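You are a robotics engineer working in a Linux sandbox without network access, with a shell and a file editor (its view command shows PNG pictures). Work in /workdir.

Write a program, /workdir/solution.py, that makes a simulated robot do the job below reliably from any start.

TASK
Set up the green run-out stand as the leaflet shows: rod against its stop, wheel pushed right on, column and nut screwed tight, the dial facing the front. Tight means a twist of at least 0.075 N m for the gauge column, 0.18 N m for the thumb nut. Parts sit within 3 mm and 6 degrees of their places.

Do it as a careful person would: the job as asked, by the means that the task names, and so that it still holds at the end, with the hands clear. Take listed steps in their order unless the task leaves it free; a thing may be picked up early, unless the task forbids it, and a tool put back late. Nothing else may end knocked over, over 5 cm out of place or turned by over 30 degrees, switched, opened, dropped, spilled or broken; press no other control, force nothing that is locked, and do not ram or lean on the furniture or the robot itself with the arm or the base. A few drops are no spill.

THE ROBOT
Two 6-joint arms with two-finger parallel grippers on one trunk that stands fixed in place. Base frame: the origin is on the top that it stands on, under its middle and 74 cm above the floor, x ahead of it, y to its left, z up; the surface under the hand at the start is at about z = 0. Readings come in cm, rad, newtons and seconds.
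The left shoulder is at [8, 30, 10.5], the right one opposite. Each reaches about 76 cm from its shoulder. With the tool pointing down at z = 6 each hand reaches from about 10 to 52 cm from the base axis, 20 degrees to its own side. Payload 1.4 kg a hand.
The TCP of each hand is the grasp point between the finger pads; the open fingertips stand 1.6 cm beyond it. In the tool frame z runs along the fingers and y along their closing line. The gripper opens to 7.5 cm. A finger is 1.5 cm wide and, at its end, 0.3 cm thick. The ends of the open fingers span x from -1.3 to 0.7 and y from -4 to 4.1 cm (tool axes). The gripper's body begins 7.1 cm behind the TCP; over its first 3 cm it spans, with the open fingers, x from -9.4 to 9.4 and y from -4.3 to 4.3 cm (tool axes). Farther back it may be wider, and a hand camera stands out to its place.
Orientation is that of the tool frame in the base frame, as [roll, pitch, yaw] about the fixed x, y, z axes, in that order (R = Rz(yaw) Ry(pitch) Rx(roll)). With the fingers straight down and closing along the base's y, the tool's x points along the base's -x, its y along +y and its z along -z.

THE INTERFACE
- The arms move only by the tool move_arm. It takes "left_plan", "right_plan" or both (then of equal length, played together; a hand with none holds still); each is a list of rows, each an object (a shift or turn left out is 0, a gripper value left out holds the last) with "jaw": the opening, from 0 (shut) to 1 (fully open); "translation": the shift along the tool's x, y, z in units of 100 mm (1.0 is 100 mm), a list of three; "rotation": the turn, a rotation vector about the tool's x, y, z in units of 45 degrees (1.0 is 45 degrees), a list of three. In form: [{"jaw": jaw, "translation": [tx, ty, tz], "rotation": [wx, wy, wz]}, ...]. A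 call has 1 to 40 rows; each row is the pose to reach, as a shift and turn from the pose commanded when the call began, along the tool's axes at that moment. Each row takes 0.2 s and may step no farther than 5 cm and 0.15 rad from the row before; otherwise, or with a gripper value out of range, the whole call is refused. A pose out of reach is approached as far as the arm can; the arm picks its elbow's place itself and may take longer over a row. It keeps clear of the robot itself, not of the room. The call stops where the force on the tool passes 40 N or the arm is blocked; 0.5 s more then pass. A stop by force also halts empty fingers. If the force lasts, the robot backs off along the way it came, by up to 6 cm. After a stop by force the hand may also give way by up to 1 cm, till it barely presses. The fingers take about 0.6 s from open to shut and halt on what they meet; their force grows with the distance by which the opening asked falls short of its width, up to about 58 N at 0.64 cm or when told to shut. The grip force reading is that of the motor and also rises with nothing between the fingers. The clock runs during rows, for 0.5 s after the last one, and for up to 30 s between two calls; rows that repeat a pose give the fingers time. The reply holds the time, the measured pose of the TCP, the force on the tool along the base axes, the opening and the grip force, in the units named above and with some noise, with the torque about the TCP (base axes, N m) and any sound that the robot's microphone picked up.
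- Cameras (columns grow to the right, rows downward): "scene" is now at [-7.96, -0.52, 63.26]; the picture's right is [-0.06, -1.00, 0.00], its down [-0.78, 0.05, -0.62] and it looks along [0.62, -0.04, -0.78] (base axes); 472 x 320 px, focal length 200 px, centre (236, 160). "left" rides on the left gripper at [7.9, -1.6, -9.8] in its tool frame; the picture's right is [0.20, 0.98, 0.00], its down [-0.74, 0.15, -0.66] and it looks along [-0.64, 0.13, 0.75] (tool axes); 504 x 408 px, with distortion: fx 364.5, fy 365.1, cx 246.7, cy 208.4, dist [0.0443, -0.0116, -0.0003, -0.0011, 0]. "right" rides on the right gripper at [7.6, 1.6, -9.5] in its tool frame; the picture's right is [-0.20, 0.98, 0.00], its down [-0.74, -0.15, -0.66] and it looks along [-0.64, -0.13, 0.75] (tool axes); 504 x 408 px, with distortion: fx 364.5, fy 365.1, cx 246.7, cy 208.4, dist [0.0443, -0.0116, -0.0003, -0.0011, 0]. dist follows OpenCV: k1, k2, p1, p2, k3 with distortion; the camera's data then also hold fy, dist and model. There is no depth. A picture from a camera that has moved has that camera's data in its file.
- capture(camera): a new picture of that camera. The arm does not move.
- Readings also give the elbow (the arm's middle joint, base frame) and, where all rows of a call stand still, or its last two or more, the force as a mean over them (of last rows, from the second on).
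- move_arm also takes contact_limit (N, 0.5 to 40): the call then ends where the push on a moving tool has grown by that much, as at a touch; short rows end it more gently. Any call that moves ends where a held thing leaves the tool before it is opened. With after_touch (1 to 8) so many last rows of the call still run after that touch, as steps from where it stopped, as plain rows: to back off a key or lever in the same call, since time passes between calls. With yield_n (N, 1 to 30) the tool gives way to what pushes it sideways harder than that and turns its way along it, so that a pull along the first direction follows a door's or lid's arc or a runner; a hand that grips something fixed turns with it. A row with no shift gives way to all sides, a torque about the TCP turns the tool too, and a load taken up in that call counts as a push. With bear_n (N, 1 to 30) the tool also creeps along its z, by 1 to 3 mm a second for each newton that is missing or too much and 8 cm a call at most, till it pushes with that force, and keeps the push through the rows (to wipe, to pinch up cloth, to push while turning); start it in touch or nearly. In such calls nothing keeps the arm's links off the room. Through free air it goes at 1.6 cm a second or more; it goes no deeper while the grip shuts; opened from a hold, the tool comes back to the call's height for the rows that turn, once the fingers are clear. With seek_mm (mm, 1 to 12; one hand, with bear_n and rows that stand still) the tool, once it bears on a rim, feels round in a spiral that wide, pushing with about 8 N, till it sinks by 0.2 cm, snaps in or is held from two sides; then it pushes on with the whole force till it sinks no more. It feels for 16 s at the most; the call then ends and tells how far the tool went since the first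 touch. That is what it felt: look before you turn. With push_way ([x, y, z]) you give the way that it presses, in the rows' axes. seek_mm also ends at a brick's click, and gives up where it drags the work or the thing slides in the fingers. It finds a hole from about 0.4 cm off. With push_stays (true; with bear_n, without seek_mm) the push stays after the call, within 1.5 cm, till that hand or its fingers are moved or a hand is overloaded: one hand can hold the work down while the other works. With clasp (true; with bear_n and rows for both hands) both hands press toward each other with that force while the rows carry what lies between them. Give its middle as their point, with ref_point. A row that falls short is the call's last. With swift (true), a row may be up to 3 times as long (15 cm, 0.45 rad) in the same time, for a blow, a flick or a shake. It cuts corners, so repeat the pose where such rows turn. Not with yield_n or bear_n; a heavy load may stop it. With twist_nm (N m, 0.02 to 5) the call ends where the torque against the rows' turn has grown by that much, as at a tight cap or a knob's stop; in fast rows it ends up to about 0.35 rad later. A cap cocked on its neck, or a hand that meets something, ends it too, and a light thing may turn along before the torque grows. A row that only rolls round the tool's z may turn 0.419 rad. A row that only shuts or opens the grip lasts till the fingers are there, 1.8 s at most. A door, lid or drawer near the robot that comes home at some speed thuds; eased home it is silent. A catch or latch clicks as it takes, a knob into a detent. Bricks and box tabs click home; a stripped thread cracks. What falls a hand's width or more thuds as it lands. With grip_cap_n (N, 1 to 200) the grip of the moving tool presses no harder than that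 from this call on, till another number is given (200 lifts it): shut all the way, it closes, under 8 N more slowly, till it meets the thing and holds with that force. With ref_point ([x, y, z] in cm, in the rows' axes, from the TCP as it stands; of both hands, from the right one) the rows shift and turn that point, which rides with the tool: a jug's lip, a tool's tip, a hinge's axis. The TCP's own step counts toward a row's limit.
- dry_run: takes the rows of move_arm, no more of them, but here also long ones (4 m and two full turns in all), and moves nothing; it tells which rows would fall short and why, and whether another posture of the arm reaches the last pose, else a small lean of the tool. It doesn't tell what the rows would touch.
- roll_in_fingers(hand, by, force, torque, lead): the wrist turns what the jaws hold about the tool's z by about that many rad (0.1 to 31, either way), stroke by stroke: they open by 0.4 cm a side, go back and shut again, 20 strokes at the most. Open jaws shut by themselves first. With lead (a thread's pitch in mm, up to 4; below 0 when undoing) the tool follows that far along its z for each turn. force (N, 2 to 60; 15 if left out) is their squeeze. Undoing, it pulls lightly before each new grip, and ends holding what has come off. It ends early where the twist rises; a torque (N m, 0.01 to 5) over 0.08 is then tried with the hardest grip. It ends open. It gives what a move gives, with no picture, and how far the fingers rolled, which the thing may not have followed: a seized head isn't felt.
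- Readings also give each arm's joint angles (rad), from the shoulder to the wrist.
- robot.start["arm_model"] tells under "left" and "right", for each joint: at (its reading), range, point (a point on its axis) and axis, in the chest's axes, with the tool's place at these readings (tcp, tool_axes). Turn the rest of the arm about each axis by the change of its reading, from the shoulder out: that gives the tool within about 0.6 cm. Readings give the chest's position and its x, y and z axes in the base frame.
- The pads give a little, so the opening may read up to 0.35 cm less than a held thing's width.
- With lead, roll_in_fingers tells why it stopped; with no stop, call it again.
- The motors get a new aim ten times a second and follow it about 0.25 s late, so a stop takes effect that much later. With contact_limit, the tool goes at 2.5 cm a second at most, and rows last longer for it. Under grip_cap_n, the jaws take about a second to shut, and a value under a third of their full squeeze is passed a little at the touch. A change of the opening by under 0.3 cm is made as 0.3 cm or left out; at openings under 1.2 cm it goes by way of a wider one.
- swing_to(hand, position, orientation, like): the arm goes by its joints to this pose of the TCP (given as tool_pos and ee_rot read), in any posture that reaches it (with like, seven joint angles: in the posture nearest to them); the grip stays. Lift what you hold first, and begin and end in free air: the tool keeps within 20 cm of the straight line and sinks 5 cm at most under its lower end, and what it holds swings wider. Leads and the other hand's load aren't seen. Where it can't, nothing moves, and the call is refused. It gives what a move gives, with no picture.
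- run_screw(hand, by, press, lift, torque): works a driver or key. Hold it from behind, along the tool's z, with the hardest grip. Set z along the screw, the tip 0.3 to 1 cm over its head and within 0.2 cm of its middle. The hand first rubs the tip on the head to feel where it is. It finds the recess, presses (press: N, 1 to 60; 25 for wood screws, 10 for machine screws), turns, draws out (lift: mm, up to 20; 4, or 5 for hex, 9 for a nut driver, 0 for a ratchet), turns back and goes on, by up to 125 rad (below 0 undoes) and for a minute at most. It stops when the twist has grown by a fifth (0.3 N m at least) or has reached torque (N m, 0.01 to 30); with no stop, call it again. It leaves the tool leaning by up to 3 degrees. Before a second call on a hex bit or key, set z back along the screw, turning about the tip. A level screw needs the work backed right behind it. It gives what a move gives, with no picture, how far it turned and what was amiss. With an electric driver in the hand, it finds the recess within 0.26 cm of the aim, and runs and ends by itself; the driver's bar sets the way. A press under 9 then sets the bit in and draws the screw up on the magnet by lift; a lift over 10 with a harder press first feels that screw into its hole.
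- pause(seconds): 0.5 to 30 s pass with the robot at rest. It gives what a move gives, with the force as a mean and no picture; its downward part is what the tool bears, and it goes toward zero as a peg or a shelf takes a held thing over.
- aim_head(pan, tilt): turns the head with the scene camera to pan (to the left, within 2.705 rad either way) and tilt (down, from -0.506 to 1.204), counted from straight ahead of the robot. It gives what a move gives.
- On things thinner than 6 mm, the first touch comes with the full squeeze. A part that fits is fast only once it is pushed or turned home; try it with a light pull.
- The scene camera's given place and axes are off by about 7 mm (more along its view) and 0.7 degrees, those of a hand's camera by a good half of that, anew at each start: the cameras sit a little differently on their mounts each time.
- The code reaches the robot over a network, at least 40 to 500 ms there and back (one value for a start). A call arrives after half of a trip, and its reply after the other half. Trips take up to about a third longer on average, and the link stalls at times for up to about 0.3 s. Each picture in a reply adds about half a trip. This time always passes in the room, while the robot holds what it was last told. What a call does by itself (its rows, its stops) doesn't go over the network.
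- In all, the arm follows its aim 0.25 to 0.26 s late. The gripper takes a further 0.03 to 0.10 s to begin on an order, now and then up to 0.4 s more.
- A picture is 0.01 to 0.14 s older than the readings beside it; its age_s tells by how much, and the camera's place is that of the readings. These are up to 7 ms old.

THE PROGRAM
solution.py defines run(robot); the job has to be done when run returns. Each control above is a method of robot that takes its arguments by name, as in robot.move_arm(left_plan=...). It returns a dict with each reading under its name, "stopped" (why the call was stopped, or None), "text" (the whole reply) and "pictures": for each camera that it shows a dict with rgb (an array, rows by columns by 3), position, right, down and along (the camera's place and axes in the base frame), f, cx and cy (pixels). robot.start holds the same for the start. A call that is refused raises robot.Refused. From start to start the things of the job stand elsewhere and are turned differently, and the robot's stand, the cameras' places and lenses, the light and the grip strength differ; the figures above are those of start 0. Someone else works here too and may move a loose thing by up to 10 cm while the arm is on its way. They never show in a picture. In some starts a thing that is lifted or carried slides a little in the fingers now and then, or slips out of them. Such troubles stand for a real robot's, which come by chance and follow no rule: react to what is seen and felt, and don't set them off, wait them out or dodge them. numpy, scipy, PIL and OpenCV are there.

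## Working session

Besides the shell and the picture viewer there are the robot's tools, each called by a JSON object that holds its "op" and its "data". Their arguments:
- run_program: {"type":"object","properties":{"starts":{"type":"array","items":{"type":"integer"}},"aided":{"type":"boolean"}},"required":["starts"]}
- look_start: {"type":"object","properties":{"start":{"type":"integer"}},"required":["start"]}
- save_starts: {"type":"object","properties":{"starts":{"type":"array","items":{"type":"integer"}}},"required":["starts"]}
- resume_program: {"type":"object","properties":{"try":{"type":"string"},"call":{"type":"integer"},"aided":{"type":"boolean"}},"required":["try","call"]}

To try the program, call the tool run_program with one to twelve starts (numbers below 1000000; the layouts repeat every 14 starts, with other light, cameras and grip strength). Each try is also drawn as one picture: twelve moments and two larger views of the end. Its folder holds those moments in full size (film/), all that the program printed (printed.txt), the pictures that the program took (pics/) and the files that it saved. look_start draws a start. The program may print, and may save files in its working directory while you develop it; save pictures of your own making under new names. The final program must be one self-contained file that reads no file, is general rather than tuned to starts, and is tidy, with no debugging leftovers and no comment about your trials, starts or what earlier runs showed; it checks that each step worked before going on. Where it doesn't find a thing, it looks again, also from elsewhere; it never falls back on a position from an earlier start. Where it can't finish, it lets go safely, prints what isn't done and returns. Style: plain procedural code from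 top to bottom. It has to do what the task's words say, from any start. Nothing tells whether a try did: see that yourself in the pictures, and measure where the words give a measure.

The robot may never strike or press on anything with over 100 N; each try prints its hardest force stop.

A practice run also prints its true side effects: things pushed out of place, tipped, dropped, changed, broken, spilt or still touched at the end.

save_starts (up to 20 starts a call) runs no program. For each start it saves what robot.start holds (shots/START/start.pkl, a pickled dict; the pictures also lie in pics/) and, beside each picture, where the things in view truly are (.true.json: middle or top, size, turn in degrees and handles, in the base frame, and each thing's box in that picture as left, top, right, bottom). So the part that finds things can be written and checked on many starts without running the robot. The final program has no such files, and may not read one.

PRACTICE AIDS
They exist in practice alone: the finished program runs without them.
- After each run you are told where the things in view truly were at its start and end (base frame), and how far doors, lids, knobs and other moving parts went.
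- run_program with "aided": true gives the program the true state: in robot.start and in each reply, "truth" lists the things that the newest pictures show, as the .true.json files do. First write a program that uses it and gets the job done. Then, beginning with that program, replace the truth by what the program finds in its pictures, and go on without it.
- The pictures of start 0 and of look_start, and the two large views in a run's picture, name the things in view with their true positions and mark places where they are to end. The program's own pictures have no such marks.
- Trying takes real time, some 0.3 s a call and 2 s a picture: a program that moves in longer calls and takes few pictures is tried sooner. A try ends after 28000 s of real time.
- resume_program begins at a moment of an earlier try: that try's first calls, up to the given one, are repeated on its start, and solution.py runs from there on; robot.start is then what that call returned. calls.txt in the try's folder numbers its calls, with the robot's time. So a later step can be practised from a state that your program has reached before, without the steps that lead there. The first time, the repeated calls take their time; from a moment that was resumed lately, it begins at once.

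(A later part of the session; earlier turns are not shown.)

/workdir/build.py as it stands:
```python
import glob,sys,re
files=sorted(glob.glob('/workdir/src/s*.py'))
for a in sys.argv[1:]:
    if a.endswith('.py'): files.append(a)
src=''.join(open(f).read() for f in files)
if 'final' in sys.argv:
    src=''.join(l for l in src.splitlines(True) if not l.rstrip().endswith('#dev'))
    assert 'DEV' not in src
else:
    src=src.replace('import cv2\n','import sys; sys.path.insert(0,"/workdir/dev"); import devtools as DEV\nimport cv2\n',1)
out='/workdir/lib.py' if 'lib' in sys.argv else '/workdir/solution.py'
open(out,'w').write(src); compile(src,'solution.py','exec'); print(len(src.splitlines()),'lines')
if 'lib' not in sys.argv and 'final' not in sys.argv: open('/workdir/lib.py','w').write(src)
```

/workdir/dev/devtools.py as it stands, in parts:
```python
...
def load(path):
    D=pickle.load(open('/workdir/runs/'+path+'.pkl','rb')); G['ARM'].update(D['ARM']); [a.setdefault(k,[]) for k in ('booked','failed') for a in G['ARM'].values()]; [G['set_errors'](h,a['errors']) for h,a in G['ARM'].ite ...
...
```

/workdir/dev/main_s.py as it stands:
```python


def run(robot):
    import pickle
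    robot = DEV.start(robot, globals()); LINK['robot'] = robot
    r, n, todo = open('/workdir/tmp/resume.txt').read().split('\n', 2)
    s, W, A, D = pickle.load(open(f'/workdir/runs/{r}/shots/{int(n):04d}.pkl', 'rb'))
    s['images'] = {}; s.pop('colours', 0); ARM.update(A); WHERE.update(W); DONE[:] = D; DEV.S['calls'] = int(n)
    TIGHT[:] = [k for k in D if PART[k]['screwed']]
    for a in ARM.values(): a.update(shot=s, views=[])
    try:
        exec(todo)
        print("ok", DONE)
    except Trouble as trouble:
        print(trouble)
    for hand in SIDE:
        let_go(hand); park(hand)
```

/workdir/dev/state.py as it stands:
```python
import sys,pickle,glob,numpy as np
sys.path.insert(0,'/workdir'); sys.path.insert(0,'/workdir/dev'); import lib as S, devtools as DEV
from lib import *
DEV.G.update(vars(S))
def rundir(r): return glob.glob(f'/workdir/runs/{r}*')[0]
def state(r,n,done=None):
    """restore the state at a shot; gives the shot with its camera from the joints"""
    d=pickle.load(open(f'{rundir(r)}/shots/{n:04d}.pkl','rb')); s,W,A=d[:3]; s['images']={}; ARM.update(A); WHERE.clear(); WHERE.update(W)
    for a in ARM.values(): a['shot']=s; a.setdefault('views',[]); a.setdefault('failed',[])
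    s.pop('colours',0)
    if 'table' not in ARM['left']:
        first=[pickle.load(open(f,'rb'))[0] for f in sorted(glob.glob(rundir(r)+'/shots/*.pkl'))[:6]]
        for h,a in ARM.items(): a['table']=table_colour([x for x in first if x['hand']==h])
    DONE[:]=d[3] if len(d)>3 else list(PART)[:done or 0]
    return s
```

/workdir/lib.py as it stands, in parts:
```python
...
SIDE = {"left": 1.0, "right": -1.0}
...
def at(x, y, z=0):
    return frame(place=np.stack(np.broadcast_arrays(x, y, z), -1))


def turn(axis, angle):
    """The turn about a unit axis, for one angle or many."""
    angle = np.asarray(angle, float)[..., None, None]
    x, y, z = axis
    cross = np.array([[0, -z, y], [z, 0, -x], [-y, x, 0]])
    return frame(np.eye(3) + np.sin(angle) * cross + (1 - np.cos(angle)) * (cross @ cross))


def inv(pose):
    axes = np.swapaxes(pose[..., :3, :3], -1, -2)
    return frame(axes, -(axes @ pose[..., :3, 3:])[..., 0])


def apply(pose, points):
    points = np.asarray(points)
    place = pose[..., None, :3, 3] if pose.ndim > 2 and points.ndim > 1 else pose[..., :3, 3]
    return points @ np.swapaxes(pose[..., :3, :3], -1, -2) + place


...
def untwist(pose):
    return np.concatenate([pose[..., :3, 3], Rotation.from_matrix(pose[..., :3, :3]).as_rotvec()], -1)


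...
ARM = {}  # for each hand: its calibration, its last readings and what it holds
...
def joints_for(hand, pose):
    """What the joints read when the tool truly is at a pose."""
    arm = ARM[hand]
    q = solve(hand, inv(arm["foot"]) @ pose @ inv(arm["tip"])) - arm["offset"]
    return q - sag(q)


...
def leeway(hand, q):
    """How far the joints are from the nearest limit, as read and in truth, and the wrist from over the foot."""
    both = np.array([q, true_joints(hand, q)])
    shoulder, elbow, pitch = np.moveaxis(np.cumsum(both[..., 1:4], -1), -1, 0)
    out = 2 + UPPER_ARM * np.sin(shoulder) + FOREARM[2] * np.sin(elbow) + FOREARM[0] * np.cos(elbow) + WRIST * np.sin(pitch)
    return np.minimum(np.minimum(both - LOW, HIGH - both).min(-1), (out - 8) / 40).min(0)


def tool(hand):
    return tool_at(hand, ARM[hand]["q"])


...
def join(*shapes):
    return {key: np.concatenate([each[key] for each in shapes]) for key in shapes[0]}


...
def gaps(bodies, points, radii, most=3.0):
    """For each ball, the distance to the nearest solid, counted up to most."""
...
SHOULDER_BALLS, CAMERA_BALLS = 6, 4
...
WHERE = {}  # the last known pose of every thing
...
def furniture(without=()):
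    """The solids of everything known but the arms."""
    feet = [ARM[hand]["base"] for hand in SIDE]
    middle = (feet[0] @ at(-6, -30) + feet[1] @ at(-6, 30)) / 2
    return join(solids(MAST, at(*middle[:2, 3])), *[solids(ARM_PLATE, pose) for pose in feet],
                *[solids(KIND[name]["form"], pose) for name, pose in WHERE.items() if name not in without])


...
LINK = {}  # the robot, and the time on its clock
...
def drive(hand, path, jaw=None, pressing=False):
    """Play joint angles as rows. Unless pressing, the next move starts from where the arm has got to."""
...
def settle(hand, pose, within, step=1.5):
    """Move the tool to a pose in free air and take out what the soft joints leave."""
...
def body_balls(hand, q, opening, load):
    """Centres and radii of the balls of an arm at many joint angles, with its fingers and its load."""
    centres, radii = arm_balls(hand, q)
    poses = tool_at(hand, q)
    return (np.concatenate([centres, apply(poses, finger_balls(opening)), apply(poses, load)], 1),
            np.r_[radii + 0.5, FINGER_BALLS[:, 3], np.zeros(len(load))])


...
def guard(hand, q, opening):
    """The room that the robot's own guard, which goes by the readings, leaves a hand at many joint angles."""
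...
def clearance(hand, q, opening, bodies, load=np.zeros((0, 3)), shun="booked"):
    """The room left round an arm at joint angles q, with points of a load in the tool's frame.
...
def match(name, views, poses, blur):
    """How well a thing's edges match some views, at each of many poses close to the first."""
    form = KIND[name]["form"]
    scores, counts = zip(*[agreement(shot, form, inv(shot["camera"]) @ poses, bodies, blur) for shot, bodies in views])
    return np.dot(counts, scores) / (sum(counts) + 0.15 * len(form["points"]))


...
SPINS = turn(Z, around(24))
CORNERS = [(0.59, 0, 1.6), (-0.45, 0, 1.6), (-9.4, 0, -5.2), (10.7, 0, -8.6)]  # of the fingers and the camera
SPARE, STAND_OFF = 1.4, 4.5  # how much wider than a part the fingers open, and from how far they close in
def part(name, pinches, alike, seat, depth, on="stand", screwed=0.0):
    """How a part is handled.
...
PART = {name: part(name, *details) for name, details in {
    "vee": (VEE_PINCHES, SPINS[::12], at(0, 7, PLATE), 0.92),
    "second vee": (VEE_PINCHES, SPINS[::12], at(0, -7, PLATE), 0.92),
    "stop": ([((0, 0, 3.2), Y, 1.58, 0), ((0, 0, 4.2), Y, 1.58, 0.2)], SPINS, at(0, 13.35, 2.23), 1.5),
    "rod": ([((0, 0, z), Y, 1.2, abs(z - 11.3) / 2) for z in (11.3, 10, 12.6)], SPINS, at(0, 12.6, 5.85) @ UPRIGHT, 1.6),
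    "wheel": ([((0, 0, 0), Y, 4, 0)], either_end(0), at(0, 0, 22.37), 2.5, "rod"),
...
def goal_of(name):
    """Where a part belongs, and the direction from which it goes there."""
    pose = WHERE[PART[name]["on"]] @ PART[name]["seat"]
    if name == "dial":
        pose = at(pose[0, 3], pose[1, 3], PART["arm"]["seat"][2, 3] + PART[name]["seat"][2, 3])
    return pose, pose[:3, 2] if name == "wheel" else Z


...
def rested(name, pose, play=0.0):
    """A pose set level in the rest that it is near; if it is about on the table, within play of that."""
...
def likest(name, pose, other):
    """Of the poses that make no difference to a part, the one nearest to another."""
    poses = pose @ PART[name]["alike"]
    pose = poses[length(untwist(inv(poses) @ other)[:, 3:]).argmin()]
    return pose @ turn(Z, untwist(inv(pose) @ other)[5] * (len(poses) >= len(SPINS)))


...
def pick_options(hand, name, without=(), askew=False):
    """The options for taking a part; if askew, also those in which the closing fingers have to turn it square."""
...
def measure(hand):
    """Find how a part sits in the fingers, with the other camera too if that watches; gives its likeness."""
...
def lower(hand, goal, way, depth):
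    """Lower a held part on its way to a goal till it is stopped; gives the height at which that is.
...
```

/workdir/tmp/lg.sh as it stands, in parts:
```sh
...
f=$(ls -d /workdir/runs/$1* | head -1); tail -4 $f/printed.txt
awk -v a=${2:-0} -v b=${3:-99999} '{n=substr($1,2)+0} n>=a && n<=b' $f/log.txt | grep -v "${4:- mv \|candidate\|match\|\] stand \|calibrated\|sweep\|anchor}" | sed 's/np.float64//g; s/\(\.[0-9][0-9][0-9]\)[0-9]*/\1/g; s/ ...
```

View /workdir/tmp/a.png

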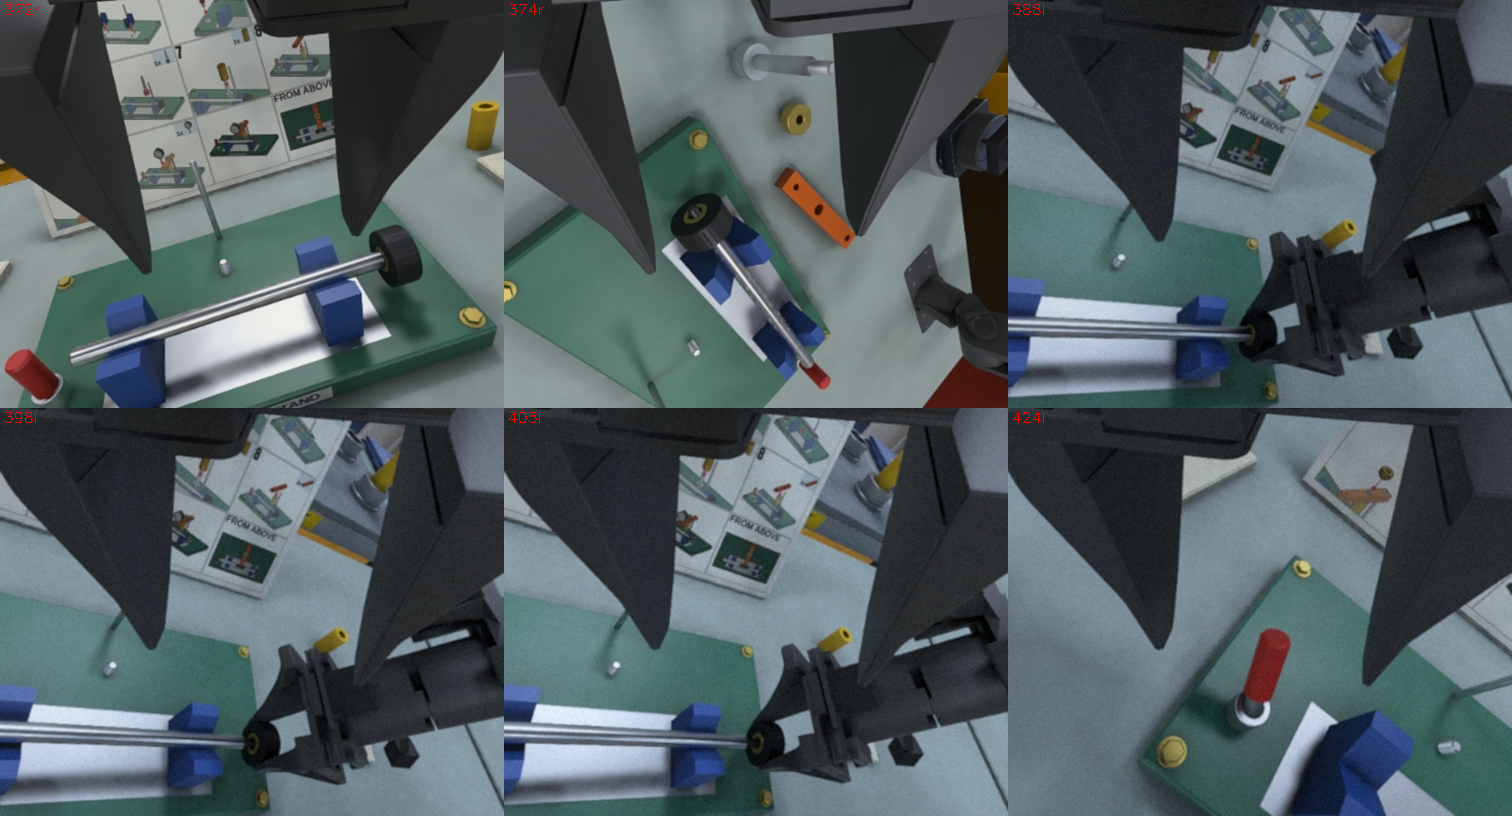

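```bash
cd /workdir && python - <<'E'
import glob,re,pickle
for d in sorted(glob.glob('runs/039*')+glob.glob('runs/046*')+glob.glob('runs/034*')):
    cur=None; out=[]
    for l in open(d+'/log.txt'):
        m=re.match(r'\[(\d+) .*?\] (.*)',l)
        if not m: continue
        n,t=int(m[1]),m[2].split()
        if t[0]=='inserted':
            cur=t[1] if t[1] in('rod','wheel') else None
            if cur: out.append(f'\n   {n} {cur} {t[3]}:')
        elif t[0]=='press' and cur: out.append(f'{float(t[1]):.1f}>{float(t[2]):.2f}')
        elif t[0]=='look' and cur and t[1] in (cur,'stop'):
            s=pickle.load(open(f'{d}/shots/{n:04d}.pkl','rb'))[0]; T={x['name']:x['centre'] for x in s['truth'] or []}
            v=re.findall(r'-?\d+\.\d*',m[2])
            out.append(f'| {t[1]} sc {v[0]} y {v[2]} z {v[3]}'+(f" gap {T['end stop'][1]-T['test rod'][1]-12.8:.1f}" if t[1]==cur and 'end stop' in T and 'test rod' in T else ''))
            if t[1]==cur: cur=None
    print(d[5:],' '.join(out))
E
```

```text
034_start14 
034_start17 
   244 rod -0.042: 1.5>0.49 3.2>-0.15 | rod sc 0.711 y 12.575 z 5.859 gap 0.0 
   287 wheel -0.1: 1.5>-0.09 3.2>-0.14 5.3>-0.27 7.7>-0.36 | wheel sc 0.502 y -9.727 z 5.802
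034_start21 
   231 rod -0.06: 1.5>0.51 3.2>0.06 | rod sc 0.696 y 12.478 z 5.79 gap 0.1 
   272 wheel -0.291: 1.5>-0.23 3.2>-0.39 5.3>-0.48 7.7>-0.53 | wheel sc 0.607 y -9.696 z 5.838 gap 0.0
034_start22 
   250 rod -0.003: 1.5>0.30 3.2>-0.16 | rod sc 0.681 y 12.59 z 5.76 gap 0.0 
   286 wheel -0.098: 1.5>-0.11 3.2>-0.17 5.3>-0.28 7.7>-0.36 | wheel sc 0.563 y -9.693 z 5.847 gap 0.0
034_start23 
   232 rod -0.105: 1.5>0.22 3.2>-0.21 | rod sc 0.694 y 12.557 z 5.881 gap 0.0 
   274 wheel -0.213: 1.5>-0.14 3.2>-0.19 5.3>-0.27 7.7>-0.42 | wheel sc 0.615 y -9.88 z 5.909
039_start24 
   228 rod -0.058: 1.5>0.42 3.2>-0.04 | rod sc 0.724 y 12.573 z 5.812 gap 0.0 
   266 wheel -0.203: 1.5>-0.19 3.2>-0.29 5.3>-0.37 7.7>-0.39 | wheel sc 0.682 y -9.767 z 5.863
039_start25 
   291 rod -0.08: 1.5>0.28 3.2>-0.22 | rod sc 0.705 y 12.593 z 5.748 gap -0.1 
   328 wheel -0.16: 1.5>-0.04 3.2>-0.19 5.3>-0.31 7.7>-0.39 | wheel sc 0.503 y -9.666 z 5.827 gap 0.0
039_start26 
   221 rod -0.059: 1.5>0.42 3.2>-0.15 | rod sc 0.761 y 12.484 z 5.964 gap -0.0 
   256 wheel -0.237: 1.5>-0.22 3.2>-0.30 5.3>-0.40 7.7>-0.45 | wheel sc 0.595 y -9.785 z 5.837 gap 0.0
039_start27 
   228 rod -0.055: 1.5>0.14 3.2>-0.14 | rod sc 0.71 y 12.533 z 5.81 gap 0.0 
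   269 wheel -0.204: 1.5>-0.12 3.2>-0.17 5.3>-0.30 7.7>-0.41 | wheel sc 0.668 y -9.792 z 5.876 gap 0.0
039_start28 
   253 rod -0.129: 1.5>0.34 3.2>-0.19 | rod sc 0.672 y 12.519 z 5.883 gap 0.0 
   292 wheel -0.281: 1.5>-0.18 3.2>-0.28 5.3>-0.44 7.7>-0.52 | wheel sc 0.611 y -9.752 z 5.839 gap 0.0
039_start37 
   219 rod -0.033: 1.5>0.27 3.2>-0.12 | rod sc 0.74 y 12.461 z 5.821 gap 8.5 
   259 wheel -0.59: 1.5>-0.61 3.2>-0.71 5.3>-0.95 7.7>-1.21 | wheel sc 0.689 y -9.168 z 5.769 gap 7.8 
   297 wheel -0.803: 1.5>-0.73 3.2>-0.79 5.3>-0.85 7.7>-0.90 | wheel sc 0.619 y -9.234 z 5.906 gap 7.7 
   336 wheel -0.542: 1.5>-0.65 3.2>-0.76 5.3>-0.80 7.7>-0.90 | wheel sc 0.636 y -9.168 z 5.777 gap 7.7 
   373 wheel -0.684: 1.5>-0.73 3.2>-0.78 5.3>-0.85 7.7>-0.90 | wheel sc 0.664 y -9.177 z 5.801 gap 7.7 
   411 wheel -0.536: 1.5>-0.68 3.2>-0.87 5.3>-0.97 7.7>-1.03 | wheel sc 0.633 y -9.226 z 5.816 gap 7.6 
   447 wheel -0.616: 1.5>-0.62 3.2>-0.79 5.3>-0.86 7.7>-0.93 | wheel sc 0.6 y -9.211 z 5.81 gap 7.6 
   483 wheel -0.601: 1.5>-0.78 3.2>-0.89 5.3>-0.95 7.7>-1.00 | wheel sc 0.692 y -9.207 z 5.776 gap 7.7 
   523 wheel -0.478: 1.5>-0.68 3.2>-0.96 5.3>-1.06 7.7>-1.11 | wheel sc 0.659 y -9.162 z 5.813 gap 7.6 
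   562 wheel -0.769: 1.5>-0.69 3.2>-0.78 5.3>-0.83 7.7>-0.90 | wheel sc 0.643 y -9.141 z 5.711 gap 7.7 
   601 wheel -0.758: 1.5>-0.77 3.2>-0.91 5.3>-1.01 7.7>-1.09 | wheel sc 0.68 y -9.197 z 5.85 gap 7.6 
   637 wheel -0.795: 1.5>-0.81 3.2>-0.92 5.3>-0.98 7.7>-1.01 | wheel sc 0.626 y -9.28 z 5.852 gap 7.6 
   673 wheel -0.697: 1.5>-0.70 3.2>-0.74 5.3>-0.79 7.7>-0.85
046_start29 
   241 rod -0.012: 1.5>0.40 3.2>-0.14 | stop sc 0.767 y 13.36 z 2.304 | rod sc 0.757 y 12.589 z 5.823 gap -0.0 
   282 wheel -0.16: 1.5>-0.12 3.2>-0.19 5.3>-0.28 7.7>-0.36 | stop sc 0.769 y 13.307 z 2.349 | wheel sc 0.656 y -9.728 z 5.833 gap 0.0
046_start30 
046_start32 
   219 rod 0.014: 1.5>0.30 1.2>0.05 1.0>-0.07 2.7>-0.12 | stop sc 0.781 y 13.334 z 2.343 | rod sc 0.765 y 12.645 z 5.801 gap 0.0 
   267 wheel -0.152: 1.5>-0.10 3.2>-0.18 5.3>-0.24 7.7>-0.31 | stop sc 0.77 y 13.304 z 2.356 | wheel sc 0.666 y -9.729 z 5.816
046_start36 
   252 rod -0.057: 1.5>0.31 1.2>0.09 3.0>-0.17 | stop sc 0.749 y 13.374 z 2.295 | rod sc 0.729 y 12.538 z 5.851 gap 0.0 
   301 wheel -0.204: 1.5>-0.18 3.2>-0.26 5.3>-0.35 7.7>-0.40 | stop sc 0.764 y 13.318 z 2.409 | wheel sc 0.637 y -9.699 z 5.852 gap 0.0
046_start41 
   246 rod -0.138: 1.5>0.11 1.2>-0.19 1.0>-0.54 | stop sc 0.821 y 13.36 z 2.289 | rod sc 0.502 y 13.641 z 5.934 gap 1.5 
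   276 rod 0.063: 1.5>-0.85 | stop sc 0.809 y 13.352 z 2.29 | rod sc 0.745 y 11.265 z 5.846 gap 1.3 
   303 rod -0.091: 1.5>0.70 3.2>0.05 | stop sc 0.838 y 13.354 z 2.309 | rod sc 0.741 y 12.433 z 5.935 gap 0.1 
   395 wheel -0.326: 1.5>-0.30 3.2>-0.39 5.3>-0.43 7.7>-0.48 | stop sc 0.816 y 13.519 z 2.379 | stop sc 0.811 y 13.503 z 2.372
046_start51 
   227 rod -0.047: 1.5>-0.07 1.2>-0.17 3.0>-0.32 | stop sc 0.733 y 13.358 z 2.359 | rod sc 0.674 y 12.619 z 5.822 gap -0.1 
   276 wheel -0.184: 1.5>-0.17 3.2>-0.21 5.3>-0.33 7.7>-0.46 | stop sc 0.78 y 13.305 z 2.363 | wheel sc 0.638 y -9.767 z 5.845 gap 0.0
```

```bash
cd /workdir && cat > solution.py <<'E'
def run(robot):
    for cam in ("scene", "right", "left"):
        r = robot.capture(camera=cam)
        print(cam, [(t["name"], t["centre"], t["yaw"], t.get("size")) for t in r.get("truth") or [] if t["name"] in ("end stop", "test rod")])
E
```

```text
(no output)
```

{"op": "resume_program", "data": {"try": "046_start41", "call": 249, "aided": true}}

```text
start 41: the program ran to its end; ended at 651 s after 3 calls; force stops 0; side effects: ro rod is still touched; picture: runs/047_start41/film.png
truly, at the start (base frame, cm): end stop middle [35.4, -33.0, 3.7], turned -99.0 degrees; test rod middle [39.8, 31.9, 3.2], turned -61.0 degrees; turning wheel middle [36.0, 25.2, 4.2], turned -61.0 degrees; thumb nut middle [34.1, -24.9, 0.8], turned -63.0 degrees; gauge board middle [39.3, -33.6, 2.8], turned -99.0 degrees; cradle board middle [36.8, 30.2, 1.6], turned -61.0 degrees; leaflet middle [60.0, -14.8, 13.3], turned -85.0 degrees
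truly, at the end (base frame, cm): dowelled vee block middle [30.0, -10.5, 4.5], turned -89.0 degrees; dowelled vee block middle [30.0, 3.5, 4.5], turned 89.0 degrees; end stop middle [30.0, 9.9, 4.9], turned -87.0 degrees; test rod middle [30.0, -4.4, 6.0], turned -90.0 degrees; turning wheel middle [36.0, 25.2, 4.2], turned -61.0 degrees; dial gauge middle [14.0, -31.2, 1.0], turned -23.0 degrees; thumb nut middle [34.1, -24.9, 0.8], turned -63.0 degrees; cradle board middle [36.8, 30.2, 1.6], turned -61.0 degrees; leaflet middle [60.0, -14.8, 13.3], turned -85.0 degrees; gauge board middle [39.3, -33.6, 2.8], turned -99.0 degrees
scene [('end stop', [30.0, 9.9, 4.9], -87.0, [1.6, 1.6, 5.1]), ('test rod', [30.0, -4.4, 6.0], -90.0, [24.0, 1.2, 1.3])]
right [('end stop', [30.0, 9.9, 4.9], -87.0, [1.6, 1.6, 5.1]), ('test rod', [30.0, -4.4, 6.0], -90.0, [24.0, 1.2, 1.3])]
left [('end stop', [30.0, 9.9, 4.9], -87.0, [1.6, 1.6, 5.1]), ('test rod', [30.0, -4.4, 6.0], -90.0, [24.0, 1.2, 1.3])]
```

```bash
cd /workdir && cat > solution.py <<'E'
def run(robot):
    r = robot.capture(camera="scene")
    print([(t["name"], t["centre"], t["yaw"], t.get("size")) for t in r.get("truth") or [] if t["name"] in ("end stop", "test rod")])
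E
```

```text
(no output)
```

{"op": "resume_program", "data": {"try": "046_start41", "call": 246, "aided": true}}

```text
start 41: the program ran to its end; ended at 639 s after 1 calls; force stops 0; side effects: ro rod is still touched; picture: runs/048_start41/film.png
truly, at the start (base frame, cm): end stop middle [35.4, -33.0, 3.7], turned -99.0 degrees; test rod middle [39.8, 31.9, 3.2], turned -61.0 degrees; turning wheel middle [36.0, 25.2, 4.2], turned -61.0 degrees; thumb nut middle [34.1, -24.9, 0.8], turned -63.0 degrees; gauge board middle [39.3, -33.6, 2.8], turned -99.0 degrees; cradle board middle [36.8, 30.2, 1.6], turned -61.0 degrees; leaflet middle [60.0, -14.8, 13.3], turned -85.0 degrees
truly, at the end (base frame, cm): dowelled vee block middle [30.1, -10.5, 4.5], turned -90.0 degrees; dowelled vee block middle [30.1, 3.5, 4.5], turned 90.0 degrees; end stop middle [30.0, 9.9, 4.9], turned -86.0 degrees; test rod middle [30.1, -3.5, 5.9], turned -90.0 degrees; turning wheel middle [36.0, 25.2, 4.2], turned -61.0 degrees; leaflet middle [60.0, -14.8, 13.3], turned -85.0 degrees; cradle board middle [36.8, 30.2, 1.6], turned -61.0 degrees
[('end stop', [30.0, 9.9, 4.9], -86.0, [1.6, 1.6, 5.1]), ('test rod', [30.1, -3.5, 5.9], -90.0, [24.0, 1.2, 1.3])]
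```

```bash
cd /workdir && cat > tmp/resume.txt <<'E'
046_start41
234
LINK["time"]=0
hand="left"; arm=ARM[hand]
for a in ARM.values(): a["aim"]=a["q"] if a is not arm else a["aim"]
measure(hand)
seat=likest("rod",goal_of("rod")[0],WHERE["rod"]); goal=at(0,-0.55)@seat
settle(hand, at(0,0,2.8)@goal@inv(arm["grip"]),0.15)
lower(hand,goal,Z,1.6)
def truth():
    T={t["name"]:t for t in robot.capture(camera="scene")["truth"]}
    return T["end stop"]["centre"],T["end stop"]["yaw"],T["test rod"]["centre"]
rs=np.random.default_rng(1); over=False
for mode,count in (("level",25),("raised",25)):
    for i in range(count):
        dz,tilt=(-0.8,0) if mode=="level" else (rs.uniform(0.1,0.4),rs.uniform(0.0,0.03))
        base=at(0,0,dz)@at(0,1.3,5.85)@turn(X,tilt)@at(0,-1.3,-5.85)@seat
        ys=np.r_[np.linspace(-0.9,1.0,11)[1:],np.linspace(1.0,-0.9,9)[1:]]
        path=list(joints_for(hand,at(0,ys)@base@inv(arm["grip"])))
        drive(hand,path[:10],pressing=True); far=WHERE["rod"][:3,3].copy()
        drive(hand,path[10:]+path,pressing=True)
        s,yaw,r=truth(); slid=r[1]+3.5+12-WHERE["rod"][1,3]
        DEV.say("cycle",mode,i,dz,tilt,far,WHERE["rod"][:3,3],s,yaw,r,"slid",slid)
        if abs(s[2]-4.9)>0.25 or abs(s[1]-9.9)>0.4: print("stop out",mode,i); over=True; break
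        if abs(slid)>0.4:
            print("slid",mode,i,round(slid,2)); arm["grip"]=inv(tool(hand))@at(0,slid)@WHERE["rod"]
    if over: break
E
python build.py dev/main_s.py && sed -i 's/exec(todo)/exec(todo, dict(globals(), robot=robot))/' solution.py dev/main_s.py
```

```text
2158 lines
```

{"op": "resume_program", "data": {"try": "046_start41", "call": 234, "aided": true}}

```text
start 41: the program ran to its end; ended at 1132 s after 169 calls; force stops 0; side effects: none; picture: runs/049_start41/film.png
truly, at the start (base frame, cm): end stop middle [35.4, -33.0, 3.7], turned -99.0 degrees; test rod middle [39.8, 31.9, 3.2], turned -61.0 degrees; turning wheel middle [36.0, 25.2, 4.2], turned -61.0 degrees; thumb nut middle [34.1, -24.9, 0.8], turned -63.0 degrees; gauge board middle [39.3, -33.6, 2.8], turned -99.0 degrees; cradle board middle [36.8, 30.2, 1.6], turned -61.0 degrees; leaflet middle [60.0, -14.8, 13.3], turned -85.0 degrees
truly, at the end (base frame, cm): dowelled vee block middle [30.0, -10.5, 4.5], turned -90.0 degrees; dowelled vee block middle [30.0, 3.5, 4.5], turned 90.0 degrees; test rod middle [30.0, -3.7, 5.9], turned -90.0 degrees; dial gauge middle [14.0, -31.2, 1.0], turned -23.0 degrees; thumb nut middle [34.1, -24.9, 0.8], turned -63.0 degrees; gauge board middle [39.3, -33.6, 2.8], turned -99.0 degrees; leaflet middle [60.0, -14.8, 13.3], turned -85.0 degrees
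ok ['vee', 'second vee', 'stop']
```

```bash
cd /workdir; d=$(ls -d runs/* | tail -1); grep cycle $d/log.txt | sed 's/cpu[0-9]*//' | cut -c1-190
```

```text
[251 648s ] cycle level 0 -0.8 0 [ 0.153 12.692  5.478] [-0.004 11.897  5.695] [30.0, 9.9, 4.9] -84.0 [30.1, -3.5, 5.9] slid 0.103
[254 658s ] cycle level 1 -0.8 0 [ 0.201 12.68   5.46 ] [-0.027 11.756  5.672] [30.0, 9.9, 4.9] -84.0 [30.1, -3.7, 5.9] slid 0.044
[257 668s ] cycle level 2 -0.8 0 [ 0.183 12.699  5.42 ] [-0.062 11.827  5.681] [30.0, 9.9, 4.9] -82.0 [30.1, -3.6, 5.9] slid 0.073
[260 677s ] cycle level 3 -0.8 0 [ 0.183 12.771  5.441] [-0.047 11.776  5.652] [30.0, 9.9, 4.9] -79.0 [30.0, -3.6, 5.9] slid 0.124
[263 687s ] cycle level 4 -0.8 0 [ 0.183 12.76   5.431] [-0.014 11.846  5.663] [30.0, 9.9, 4.9] -79.0 [30.1, -3.6, 5.9] slid 0.054
[266 696s ] cycle level 5 -0.8 0 [ 0.189 12.712  5.43 ] [-0.034 11.756  5.661] [30.0, 9.9, 4.9] -79.0 [30.0, -3.6, 5.9] slid 0.144
[269 706s ] cycle level 6 -0.8 0 [ 0.182 12.752  5.43 ] [-0.031 11.807  5.662] [30.0, 9.9, 4.9] -79.0 [30.1, -3.6, 5.9] slid 0.093
[272 716s ] cycle level 7 -0.8 0 [ 0.194 12.764  5.47 ] [-0.044 11.756  5.661] [30.0, 9.9, 4.9] -79.0 [30.0, -3.7, 5.9] slid 0.044
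[275 725s ] cycle level 8 -0.8 0 [ 0.172 12.763  5.481] [-0.021 11.745  5.651] [30.0, 9.9, 4.9] -78.0 [30.1, -3.7, 5.9] slid 0.055
[278 735s ] cycle level 9 -0.8 0 [ 0.191 12.754  5.44 ] [-0.044 11.786  5.632] [30.0, 9.9, 4.9] -78.0 [30.0, -3.6, 5.9] slid 0.114
[281 744s ] cycle level 10 -0.8 0 [ 0.18  12.776  5.471] [-0.033 11.676  5.61 ] [30.0, 9.9, 4.9] -78.0 [30.1, -3.7, 5.9] slid 0.124
[284 754s ] cycle level 11 -0.8 0 [ 0.171 12.775  5.45 ] [-0.024 11.715  5.59 ] [30.0, 9.9, 4.9] -79.0 [30.1, -3.7, 5.9] slid 0.085
[287 764s ] cycle level 12 -0.8 0 [ 0.182 12.786  5.411] [-0.023 11.777  5.592] [30.0, 9.9, 4.9] -79.0 [30.1, -3.7, 5.9] slid 0.023
[290 773s ] cycle level 13 -0.8 0 [ 0.192 12.764  5.421] [-0.011 11.737  5.63 ] [30.0, 9.9, 4.9] -79.0 [30.1, -3.7, 5.9] slid 0.063
[293 782s ] cycle level 14 -0.8 0 [ 0.183 12.755  5.43 ] [-0.012 11.767  5.631] [30.0, 9.9, 4.9] -79.0 [30.1, -3.7, 5.9] slid 0.033
[296 792s ] cycle level 15 -0.8 0 [ 0.179 12.774  5.441] [-0.023 11.706  5.611] [30.0, 9.9, 4.9] -78.0 [30.1, -3.7, 5.9] slid 0.094
[299 802s ] cycle level 16 -0.8 0 [ 0.171 12.776  5.421] [-0.01  11.787  5.612] [30.0, 9.9, 4.9] -79.0 [30.1, -3.6, 5.9] slid 0.113
[302 811s ] cycle level 17 -0.8 0 [ 0.212 12.693  5.419] [-0.04  11.786  5.561] [30.0, 9.9, 4.9] -79.0 [30.1, -3.6, 5.9] slid 0.114
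[305 820s ] cycle level 18 -0.8 0 [ 0.192 12.767  5.431] [ 0.01  11.817  5.602] [30.0, 9.9, 4.9] -78.0 [30.1, -3.6, 5.9] slid 0.083
[308 830s ] cycle level 19 -0.8 0 [ 0.181 12.795  5.461] [-0.024 11.727  5.601] [30.0, 9.9, 4.9] -79.0 [30.0, -3.7, 5.9] slid 0.073
[311 840s ] cycle level 20 -0.8 0 [ 0.171 12.774  5.45 ] [-0.048 11.677  5.63 ] [30.0, 9.9, 4.9] -79.0 [30.1, -3.7, 5.9] slid 0.123
[314 850s ] cycle level 21 -0.8 0 [ 0.192 12.776  5.411] [-0.028 11.767  5.61 ] [30.0, 9.9, 4.9] -79.0 [30.1, -3.6, 5.9] slid 0.133
[317 859s ] cycle level 22 -0.8 0 [ 0.164 12.767  5.41 ] [-0.046 11.728  5.602] [30.0, 9.9, 4.9] -78.0 [30.0, -3.7, 5.9] slid 0.072
[320 869s ] cycle level 23 -0.8 0 [ 0.191 12.714  5.429] [-0.003 11.798  5.612] [30.0, 9.9, 4.9] -79.0 [30.1, -3.6, 5.9] slid 0.102
[323 878s ] cycle level 24 -0.8 0 [ 0.175 12.756  5.431] [ 0.005 11.717  5.591] [30.0, 9.9, 4.9] -79.0 [30.1, -3.7, 5.9] slid 0.083
[326 888s ] cycle raised 0 0.254 0.029 [ 0.17  12.856  6.449] [ 0.152 11.731  6.58 ] [30.0, 9.9, 4.9] -78.0 [30.2, -3.7, 6.5] slid 0.069
[329 897s ] cycle raised 1 0.143 0.028 [ 0.124 12.85   6.258] [ 0.032 11.632  6.457] [30.0, 9.9, 4.9] -78.0 [30.1, -3.8, 6.3] slid 0.068
[332 907s ] cycle raised 2 0.194 0.013 [ 0.249 12.834  6.14 ] [ 0.255 11.768  6.424] [30.0, 9.9, 4.9] -78.0 [30.3, -3.6, 6.5] slid 0.132
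[335 917s ] cycle raised 3 0.348 0.012 [ 0.234 12.82   6.299] [ 0.203 11.656  6.471] [30.0, 9.9, 4.9] -78.0 [30.3, -3.7, 6.6] slid 0.144
[338 926s ] cycle raised 4 0.265 0.001 [ 0.238 12.815  6.   ] [ 0.181 11.763  6.253] [30.0, 9.9, 4.9] -79.0 [30.2, -3.6, 6.6] slid 0.137
[341 936s ] cycle raised 5 0.326 0.016 [ 0.268 12.842  6.18 ] [ 0.136 11.777  6.552] [30.0, 9.9, 4.9] -78.0 [30.2, -3.7, 6.6] slid 0.023
[344 945s ] cycle raised 6 0.199 0.024 [ 0.117 12.817  6.247] [ 0.183 11.701  6.432] [30.0, 9.9, 4.9] -78.0 [30.3, -3.7, 6.4] slid 0.099
[347 955s ] cycle raised 7 0.191 0.014 [ 0.179 12.823  6.088] [ 0.128 11.72   6.251] [30.0, 9.9, 4.9] -78.0 [30.2, -3.7, 6.4] slid 0.08
[350 964s ] cycle raised 8 0.14 0.012 [ 0.183 12.833  6.03 ] [ 0.128 11.68   6.24 ] [30.0, 9.9, 4.9] -78.0 [30.2, -3.7, 6.4] slid 0.12
[353 974s ] cycle raised 9 0.161 0.008 [ 0.2   12.825  6.068] [ 0.095 11.77   6.202] [30.0, 9.9, 4.9] -79.0 [30.2, -3.6, 6.4] slid 0.13
[356 983s ] cycle raised 10 0.325 0.008 [ 0.152 12.809  6.227] [ 0.149 11.674  6.52 ] [30.0, 9.9, 4.9] -78.0 [30.2, -3.7, 6.7] slid 0.126
[359 993s ] cycle raised 11 0.246 0.029 [ 0.172 12.827  6.329] [ 0.114 11.758  6.641] [30.0, 9.9, 4.9] -78.0 [30.2, -3.7, 6.6] slid 0.042
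[362 1002s ] cycle raised 12 0.388 0.022 [ 0.187 12.833  6.429] [ 0.191 11.635  6.649] [30.0, 9.9, 4.9] -78.0 [30.3, -3.8, 6.7] slid 0.065
[365 1012s ] cycle raised 13 0.262 0.008 [ 0.18  12.84   6.178] [ 0.125 11.756  6.352] [30.0, 9.9, 4.9] -79.0 [30.2, -3.6, 6.5] slid 0.144
[368 1022s ] cycle raised 14 0.148 0.029 [ 0.15  12.827  6.277] [ 0.151 11.671  6.42 ] [30.0, 9.9, 4.9] -78.0 [30.2, -3.7, 6.4] slid 0.129
[371 1031s ] cycle raised 15 0.255 0.003 [ 0.102 12.826  6.097] [ 0.128 11.726  6.311] [30.0, 9.9, 4.9] -78.0 [30.2, -3.7, 6.5] slid 0.074
[374 1041s ] cycle raised 16 0.287 0.023 [ 0.168 12.824  6.367] [ 0.24  11.739  6.562] [30.0, 9.9, 4.9] -78.0 [30.3, -3.7, 6.5] slid 0.061
[377 1050s ] cycle raised 17 0.284 0.028 [ 0.156 12.846  6.328] [ 0.146 11.73   6.56 ] [30.0, 9.9, 4.9] -78.0 [30.3, -3.7, 6.5] slid 0.07
[380 1060s ] cycle raised 18 0.112 0.016 [ 0.174 12.792  6.008] [ 0.147 11.693  6.269] [30.0, 9.9, 4.9] -78.0 [30.2, -3.7, 6.3] slid 0.107
[383 1069s ] cycle raised 19 0.238 0.002 [ 0.208 12.843  6.06 ] [ 0.11  11.704  6.261] [30.0, 9.9, 4.9] -78.0 [30.1, -3.7, 6.5] slid 0.096
[386 1079s ] cycle raised 20 0.292 0.026 [ 0.263 12.844  6.41 ] [ 0.161 11.679  6.581] [30.0, 9.9, 4.9] -78.0 [30.2, -3.7, 6.5] slid 0.121
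[389 1088s ] cycle raised 21 0.278 0.008 [ 0.256 12.83   6.18 ] [ 0.145 11.737  6.372] [30.0, 9.9, 4.9] -79.0 [30.2, -3.7, 6.5] slid 0.063
[392 1098s ] cycle raised 22 0.352 0.015 [ 0.139 12.841  6.257] [ 0.152 11.684  6.601] [30.0, 9.9, 4.9] -78.0 [30.2, -3.7, 6.7] slid 0.116
[395 1108s ] cycle raised 23 0.253 0.023 [ 0.246 12.834  6.329] [ 0.147 11.779  6.532] [30.0, 9.9, 4.9] -78.0 [30.2, -3.7, 6.5] slid 0.021
[398 1117s ] cycle raised 24 0.144 0.025 [ 0.227 12.846  6.239] [ 0.209 11.822  6.453] [30.0, 9.9, 4.9] -78.0 [30.2, -3.7, 6.5] slid -0.022
```

```bash
cd /workdir && export OMP_NUM_THREADS=1 OPENBLAS_NUM_THREADS=1; cat dev/mc2.py | head -50; python build.py lib; cat > tmp/t30.py <<'E'
import sys; sys.path[:0]=['/workdir','/workdir/dev']
from state import *
import lib as L, numpy as np, time
state('046_start30',329)
print(untwist(WHERE['stop']), apply(WHERE['stop'],[(0,0,0),(0,0,5.1)]), ARM['right']['base'][:3,3], ARM['right']['foot'][:3,3])
P=PART['stop']
for label,pins in (('old',[((0,0,3.2),Y,1.58,0),((0,0,4.2),Y,1.58,0.2)]),('low',[((0,0,2.1),Y,1.58,0)]),('peg',[((0,0,0.7),Y,0.98,0)]),('ends',[((0,0,2.55),Z,5.1,0)])):
    PART['stop']=part('stop',pins,SPINS,P['seat'],P['depth'])
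    for askew in (False,True):
        t=time.time(); r={h:pick_options(h,'stop',(),askew) for h in SIDE}
        print(label,askew,len(PART['stop']['grips']),{h:(round(float(c.min()),2),int(np.isfinite(c).sum()),untwist(tl[c.argmin()])) for h,(c,tl) in r.items()},round(time.time()-t,1))
E
python tmp/t30.py
```

```text
import sys; args=sys.argv[1:]; sys.argv[1:]=[]
from pl import *
rng=np.random.default_rng(int(args[0])); order=list(S.PART); only=[a for a in args if a in order]
for n in [int(a) for a in args[1:] if a.isdigit()]:
    D=load(n,'survey'); W0=pickle.load(open(f'/workdir/tmp/det{n}.pkl','rb'))
    for A in S.ARM.values(): A['q']=np.array([-0.8,-0.35,1.45,1.3,np.pi/2,0])
    for i,name in enumerate(order):
        if only and name not in only: continue
        for r,rest in enumerate(S.KIND[name]['rests']):
            S.WHERE.clear(); S.WHERE.update(W0); S.DONE[:]=[]; S.TIGHT[:]=[]; out.clear()
            for A in S.ARM.values(): A['failed']=[]
            for e in order[:i]: S.WHERE[e]=S.goal_of(e)[0]; S.DONE.append(e)
            a,b=S.marks(name).mean(0)[:2],S.goal_of(name)[0][:2,3]
            for tries in range(300):
                p=a+(b-a)*rng.uniform(0,1)+rng.normal(0,3,2); slab=abs(p[0]-4)<8.5 and abs(p[1])<16
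                P=S.at(*p,2.2*slab)@S.turn(S.Z,rng.uniform(0,6.283))@S.at(*-S.apply(rest,S.KIND[name]['middle'])[:2])@rest
                pts=S.apply(P,S.KIND[name]['hull'])
                if S.gaps(S.furniture((name,)),pts+(0,0,0.35),0).min()>0.3: break
            else: continue
            S.WHERE[name]=P; t=time.process_time(); p=S.marks(name).mean(0); dist=min(S.length(p[:2]-A['base'][:2,3]) for A in S.ARM.values())
            try: S.move(name); res='ok'
            except S.Trouble as e: res='FAIL'
            print(n,name,'rest',r,res,p.round(1),round(dist,1),' '.join(out),f'{time.process_time()-t:.0f}s',flush=True)
2141 lines
[-12.806 -42.803   0.804   0.448  -1.956  -1.981] [[-12.806 -42.803   0.804]
 [-15.034 -38.216   0.873]] [-18.923 -41.324   0.   ] [-20.945 -42.027   0.235]
old False 341 {'left': (inf, 0, array([0., 0., 0., 0., 0., 0.])), 'right': (inf, 0, array([0., 0., 0., 0., 0., 0.]))} 0.0
old True 341 {'left': (inf, 0, array([0., 0., 0., 0., 0., 0.])), 'right': (inf, 0, array([0., 0., 0., 0., 0., 0.]))} 0.3
low False 164 {'left': (inf, 0, array([0., 0., 0., 0., 0., 0.])), 'right': (inf, 0, array([0., 0., 0., 0., 0., 0.]))} 0.0
low True 164 {'left': (inf, 0, array([0., 0., 0., 0., 0., 0.])), 'right': (inf, 0, array([0., 0., 0., 0., 0., 0.]))} 0.2
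peg False 63 {'left': (inf, 0, array([0., 0., 0., 0., 0., 0.])), 'right': (inf, 0, array([0., 0., 0., 0., 0., 0.]))} 0.0
peg True 63 {'left': (inf, 0, array([0., 0., 0., 0., 0., 0.])), 'right': (inf, 0, array([0., 0., 0., 0., 0., 0.]))} 0.2
ends False 180 {'left': (inf, 0, array([0., 0., 0., 0., 0., 0.])), 'right': (inf, 0, array([0., 0., 0., 0., 0., 0.]))} 0.1
ends True 180 {'left': (inf, 0, array([0., 0., 0., 0., 0., 0.])), 'right': (inf, 0, array([0., 0., 0., 0., 0., 0.]))} 0.3
```

```bash
cd /workdir && export OMP_NUM_THREADS=1 OPENBLAS_NUM_THREADS=1; cat > tmp/t30b.py <<'E'
import sys; sys.path[:0]=['/workdir','/workdir/dev']
from state import *
import lib as L, numpy as np, time
state('046_start30',329)
P=PART['stop']
for label,pins in (('old',[((0,0,3.2),Y,1.58,0),((0,0,4.2),Y,1.58,0.2)]),('low',[((0,0,2.1),Y,1.58,0)]),('peg',[((0,0,0.7),Y,0.98,0)]),('ends',[((0,0,2.55),Z,5.1,0)])):
    p=part('stop',pins,SPINS,P['seat'],P['depth']); poses=rested('stop',WHERE['stop'])@SPINS
    tools=(poses[:,None]@inv(p['grips'])).reshape(-1,4,4); op=pins[0][2]+SPARE
    low=(apply(tools,CORNERS)[...,2]-abs(tools[:,2,1:2])*(op/2+np.array((0.3,0.3,2.4,0)))).min(1)
    tools=tools[(low>0.05)&(tools[:,2,2]<0.3)]
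    for h in SIDE:
        q=joints_for(h,tools); lw=leeway(h,q); q2=joints_for(h,tools@at(0,0,-STAND_OFF)); lw2=leeway(h,q2); ok=lw>0.04
        if not ok.any(): print(label,h,len(tools),'no leeway',lw.max()); continue
        g=guard(h,q[ok],op); b=furniture(('stop',)); c=clearance(h,q[ok],op,b,shun='foot')
        ce,ra=body_balls(h,q[ok],op,np.zeros((0,3))); fur=gaps(b,ce[:,SHOULDER_BALLS:],ra[SHOULDER_BALLS:]).min(1)
        i=c.argmax(); print(label,h,len(tools),ok.sum(),(ok&(lw2>0.04)).sum(),'guard',g.max().round(2),'fur',fur.max().round(2),'clear',c.max().round(2),'at best g,fur',g[i].round(2),fur[i].round(2),q[ok][i].round(2),lw2[ok][i].round(2),tools[ok][i][:3,2].round(2))
E
python tmp/t30b.py; python tmp/sh.py 046_start30 1 3 -o 322 324 329
```

```text
old left 76 6 6 guard -2.14 fur -1.36 clear -5.06 at best g,fur -2.88 -1.98 [1.52 0.83 1.2  0.53 1.81 0.32] 0.9 [ 0.28 -0.58 -0.77]
old right 76 24 24 guard -2.45 fur -0.18 clear -2.45 at best g,fur -2.45 -0.18 [-0.65 -0.07  2.59  1.21  1.36  0.32] 0.13 [-0.22  0.45 -0.87]
low left 38 1 1 guard -2.02 fur -1.82 clear -5.38 at best g,fur -2.02 -1.82 [1.5  0.92 1.03 0.6  1.8  0.3 ] 0.76 [ 0.28 -0.58 -0.77]
low right 38 14 14 guard -1.61 fur -0.01 clear -1.61 at best g,fur -1.61 -0.01 [-0.67 -0.03  2.55  1.21  1.37  0.3 ] 0.13 [-0.22  0.45 -0.87]
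peg left 24 no leeway -0.16069311637051847
peg right 24 10 10 guard -0.79 fur 0.54 clear -1.21 at best g,fur -0.8 0.32 [-0.71  0.02  2.51  1.21  1.39  0.27] 0.13 [-0.22  0.45 -0.87]
ends left 492 no leeway -0.16066138966562335
ends right 492 252 252 guard -3.25 fur 0.15 clear -5.15 at best g,fur -3.25 -0.03 [ 0.37  0.2   2.38  1.27  1.63 -0.17] 0.08 [-0.52 -0.25 -0.82]
[322, 324, 329]
```

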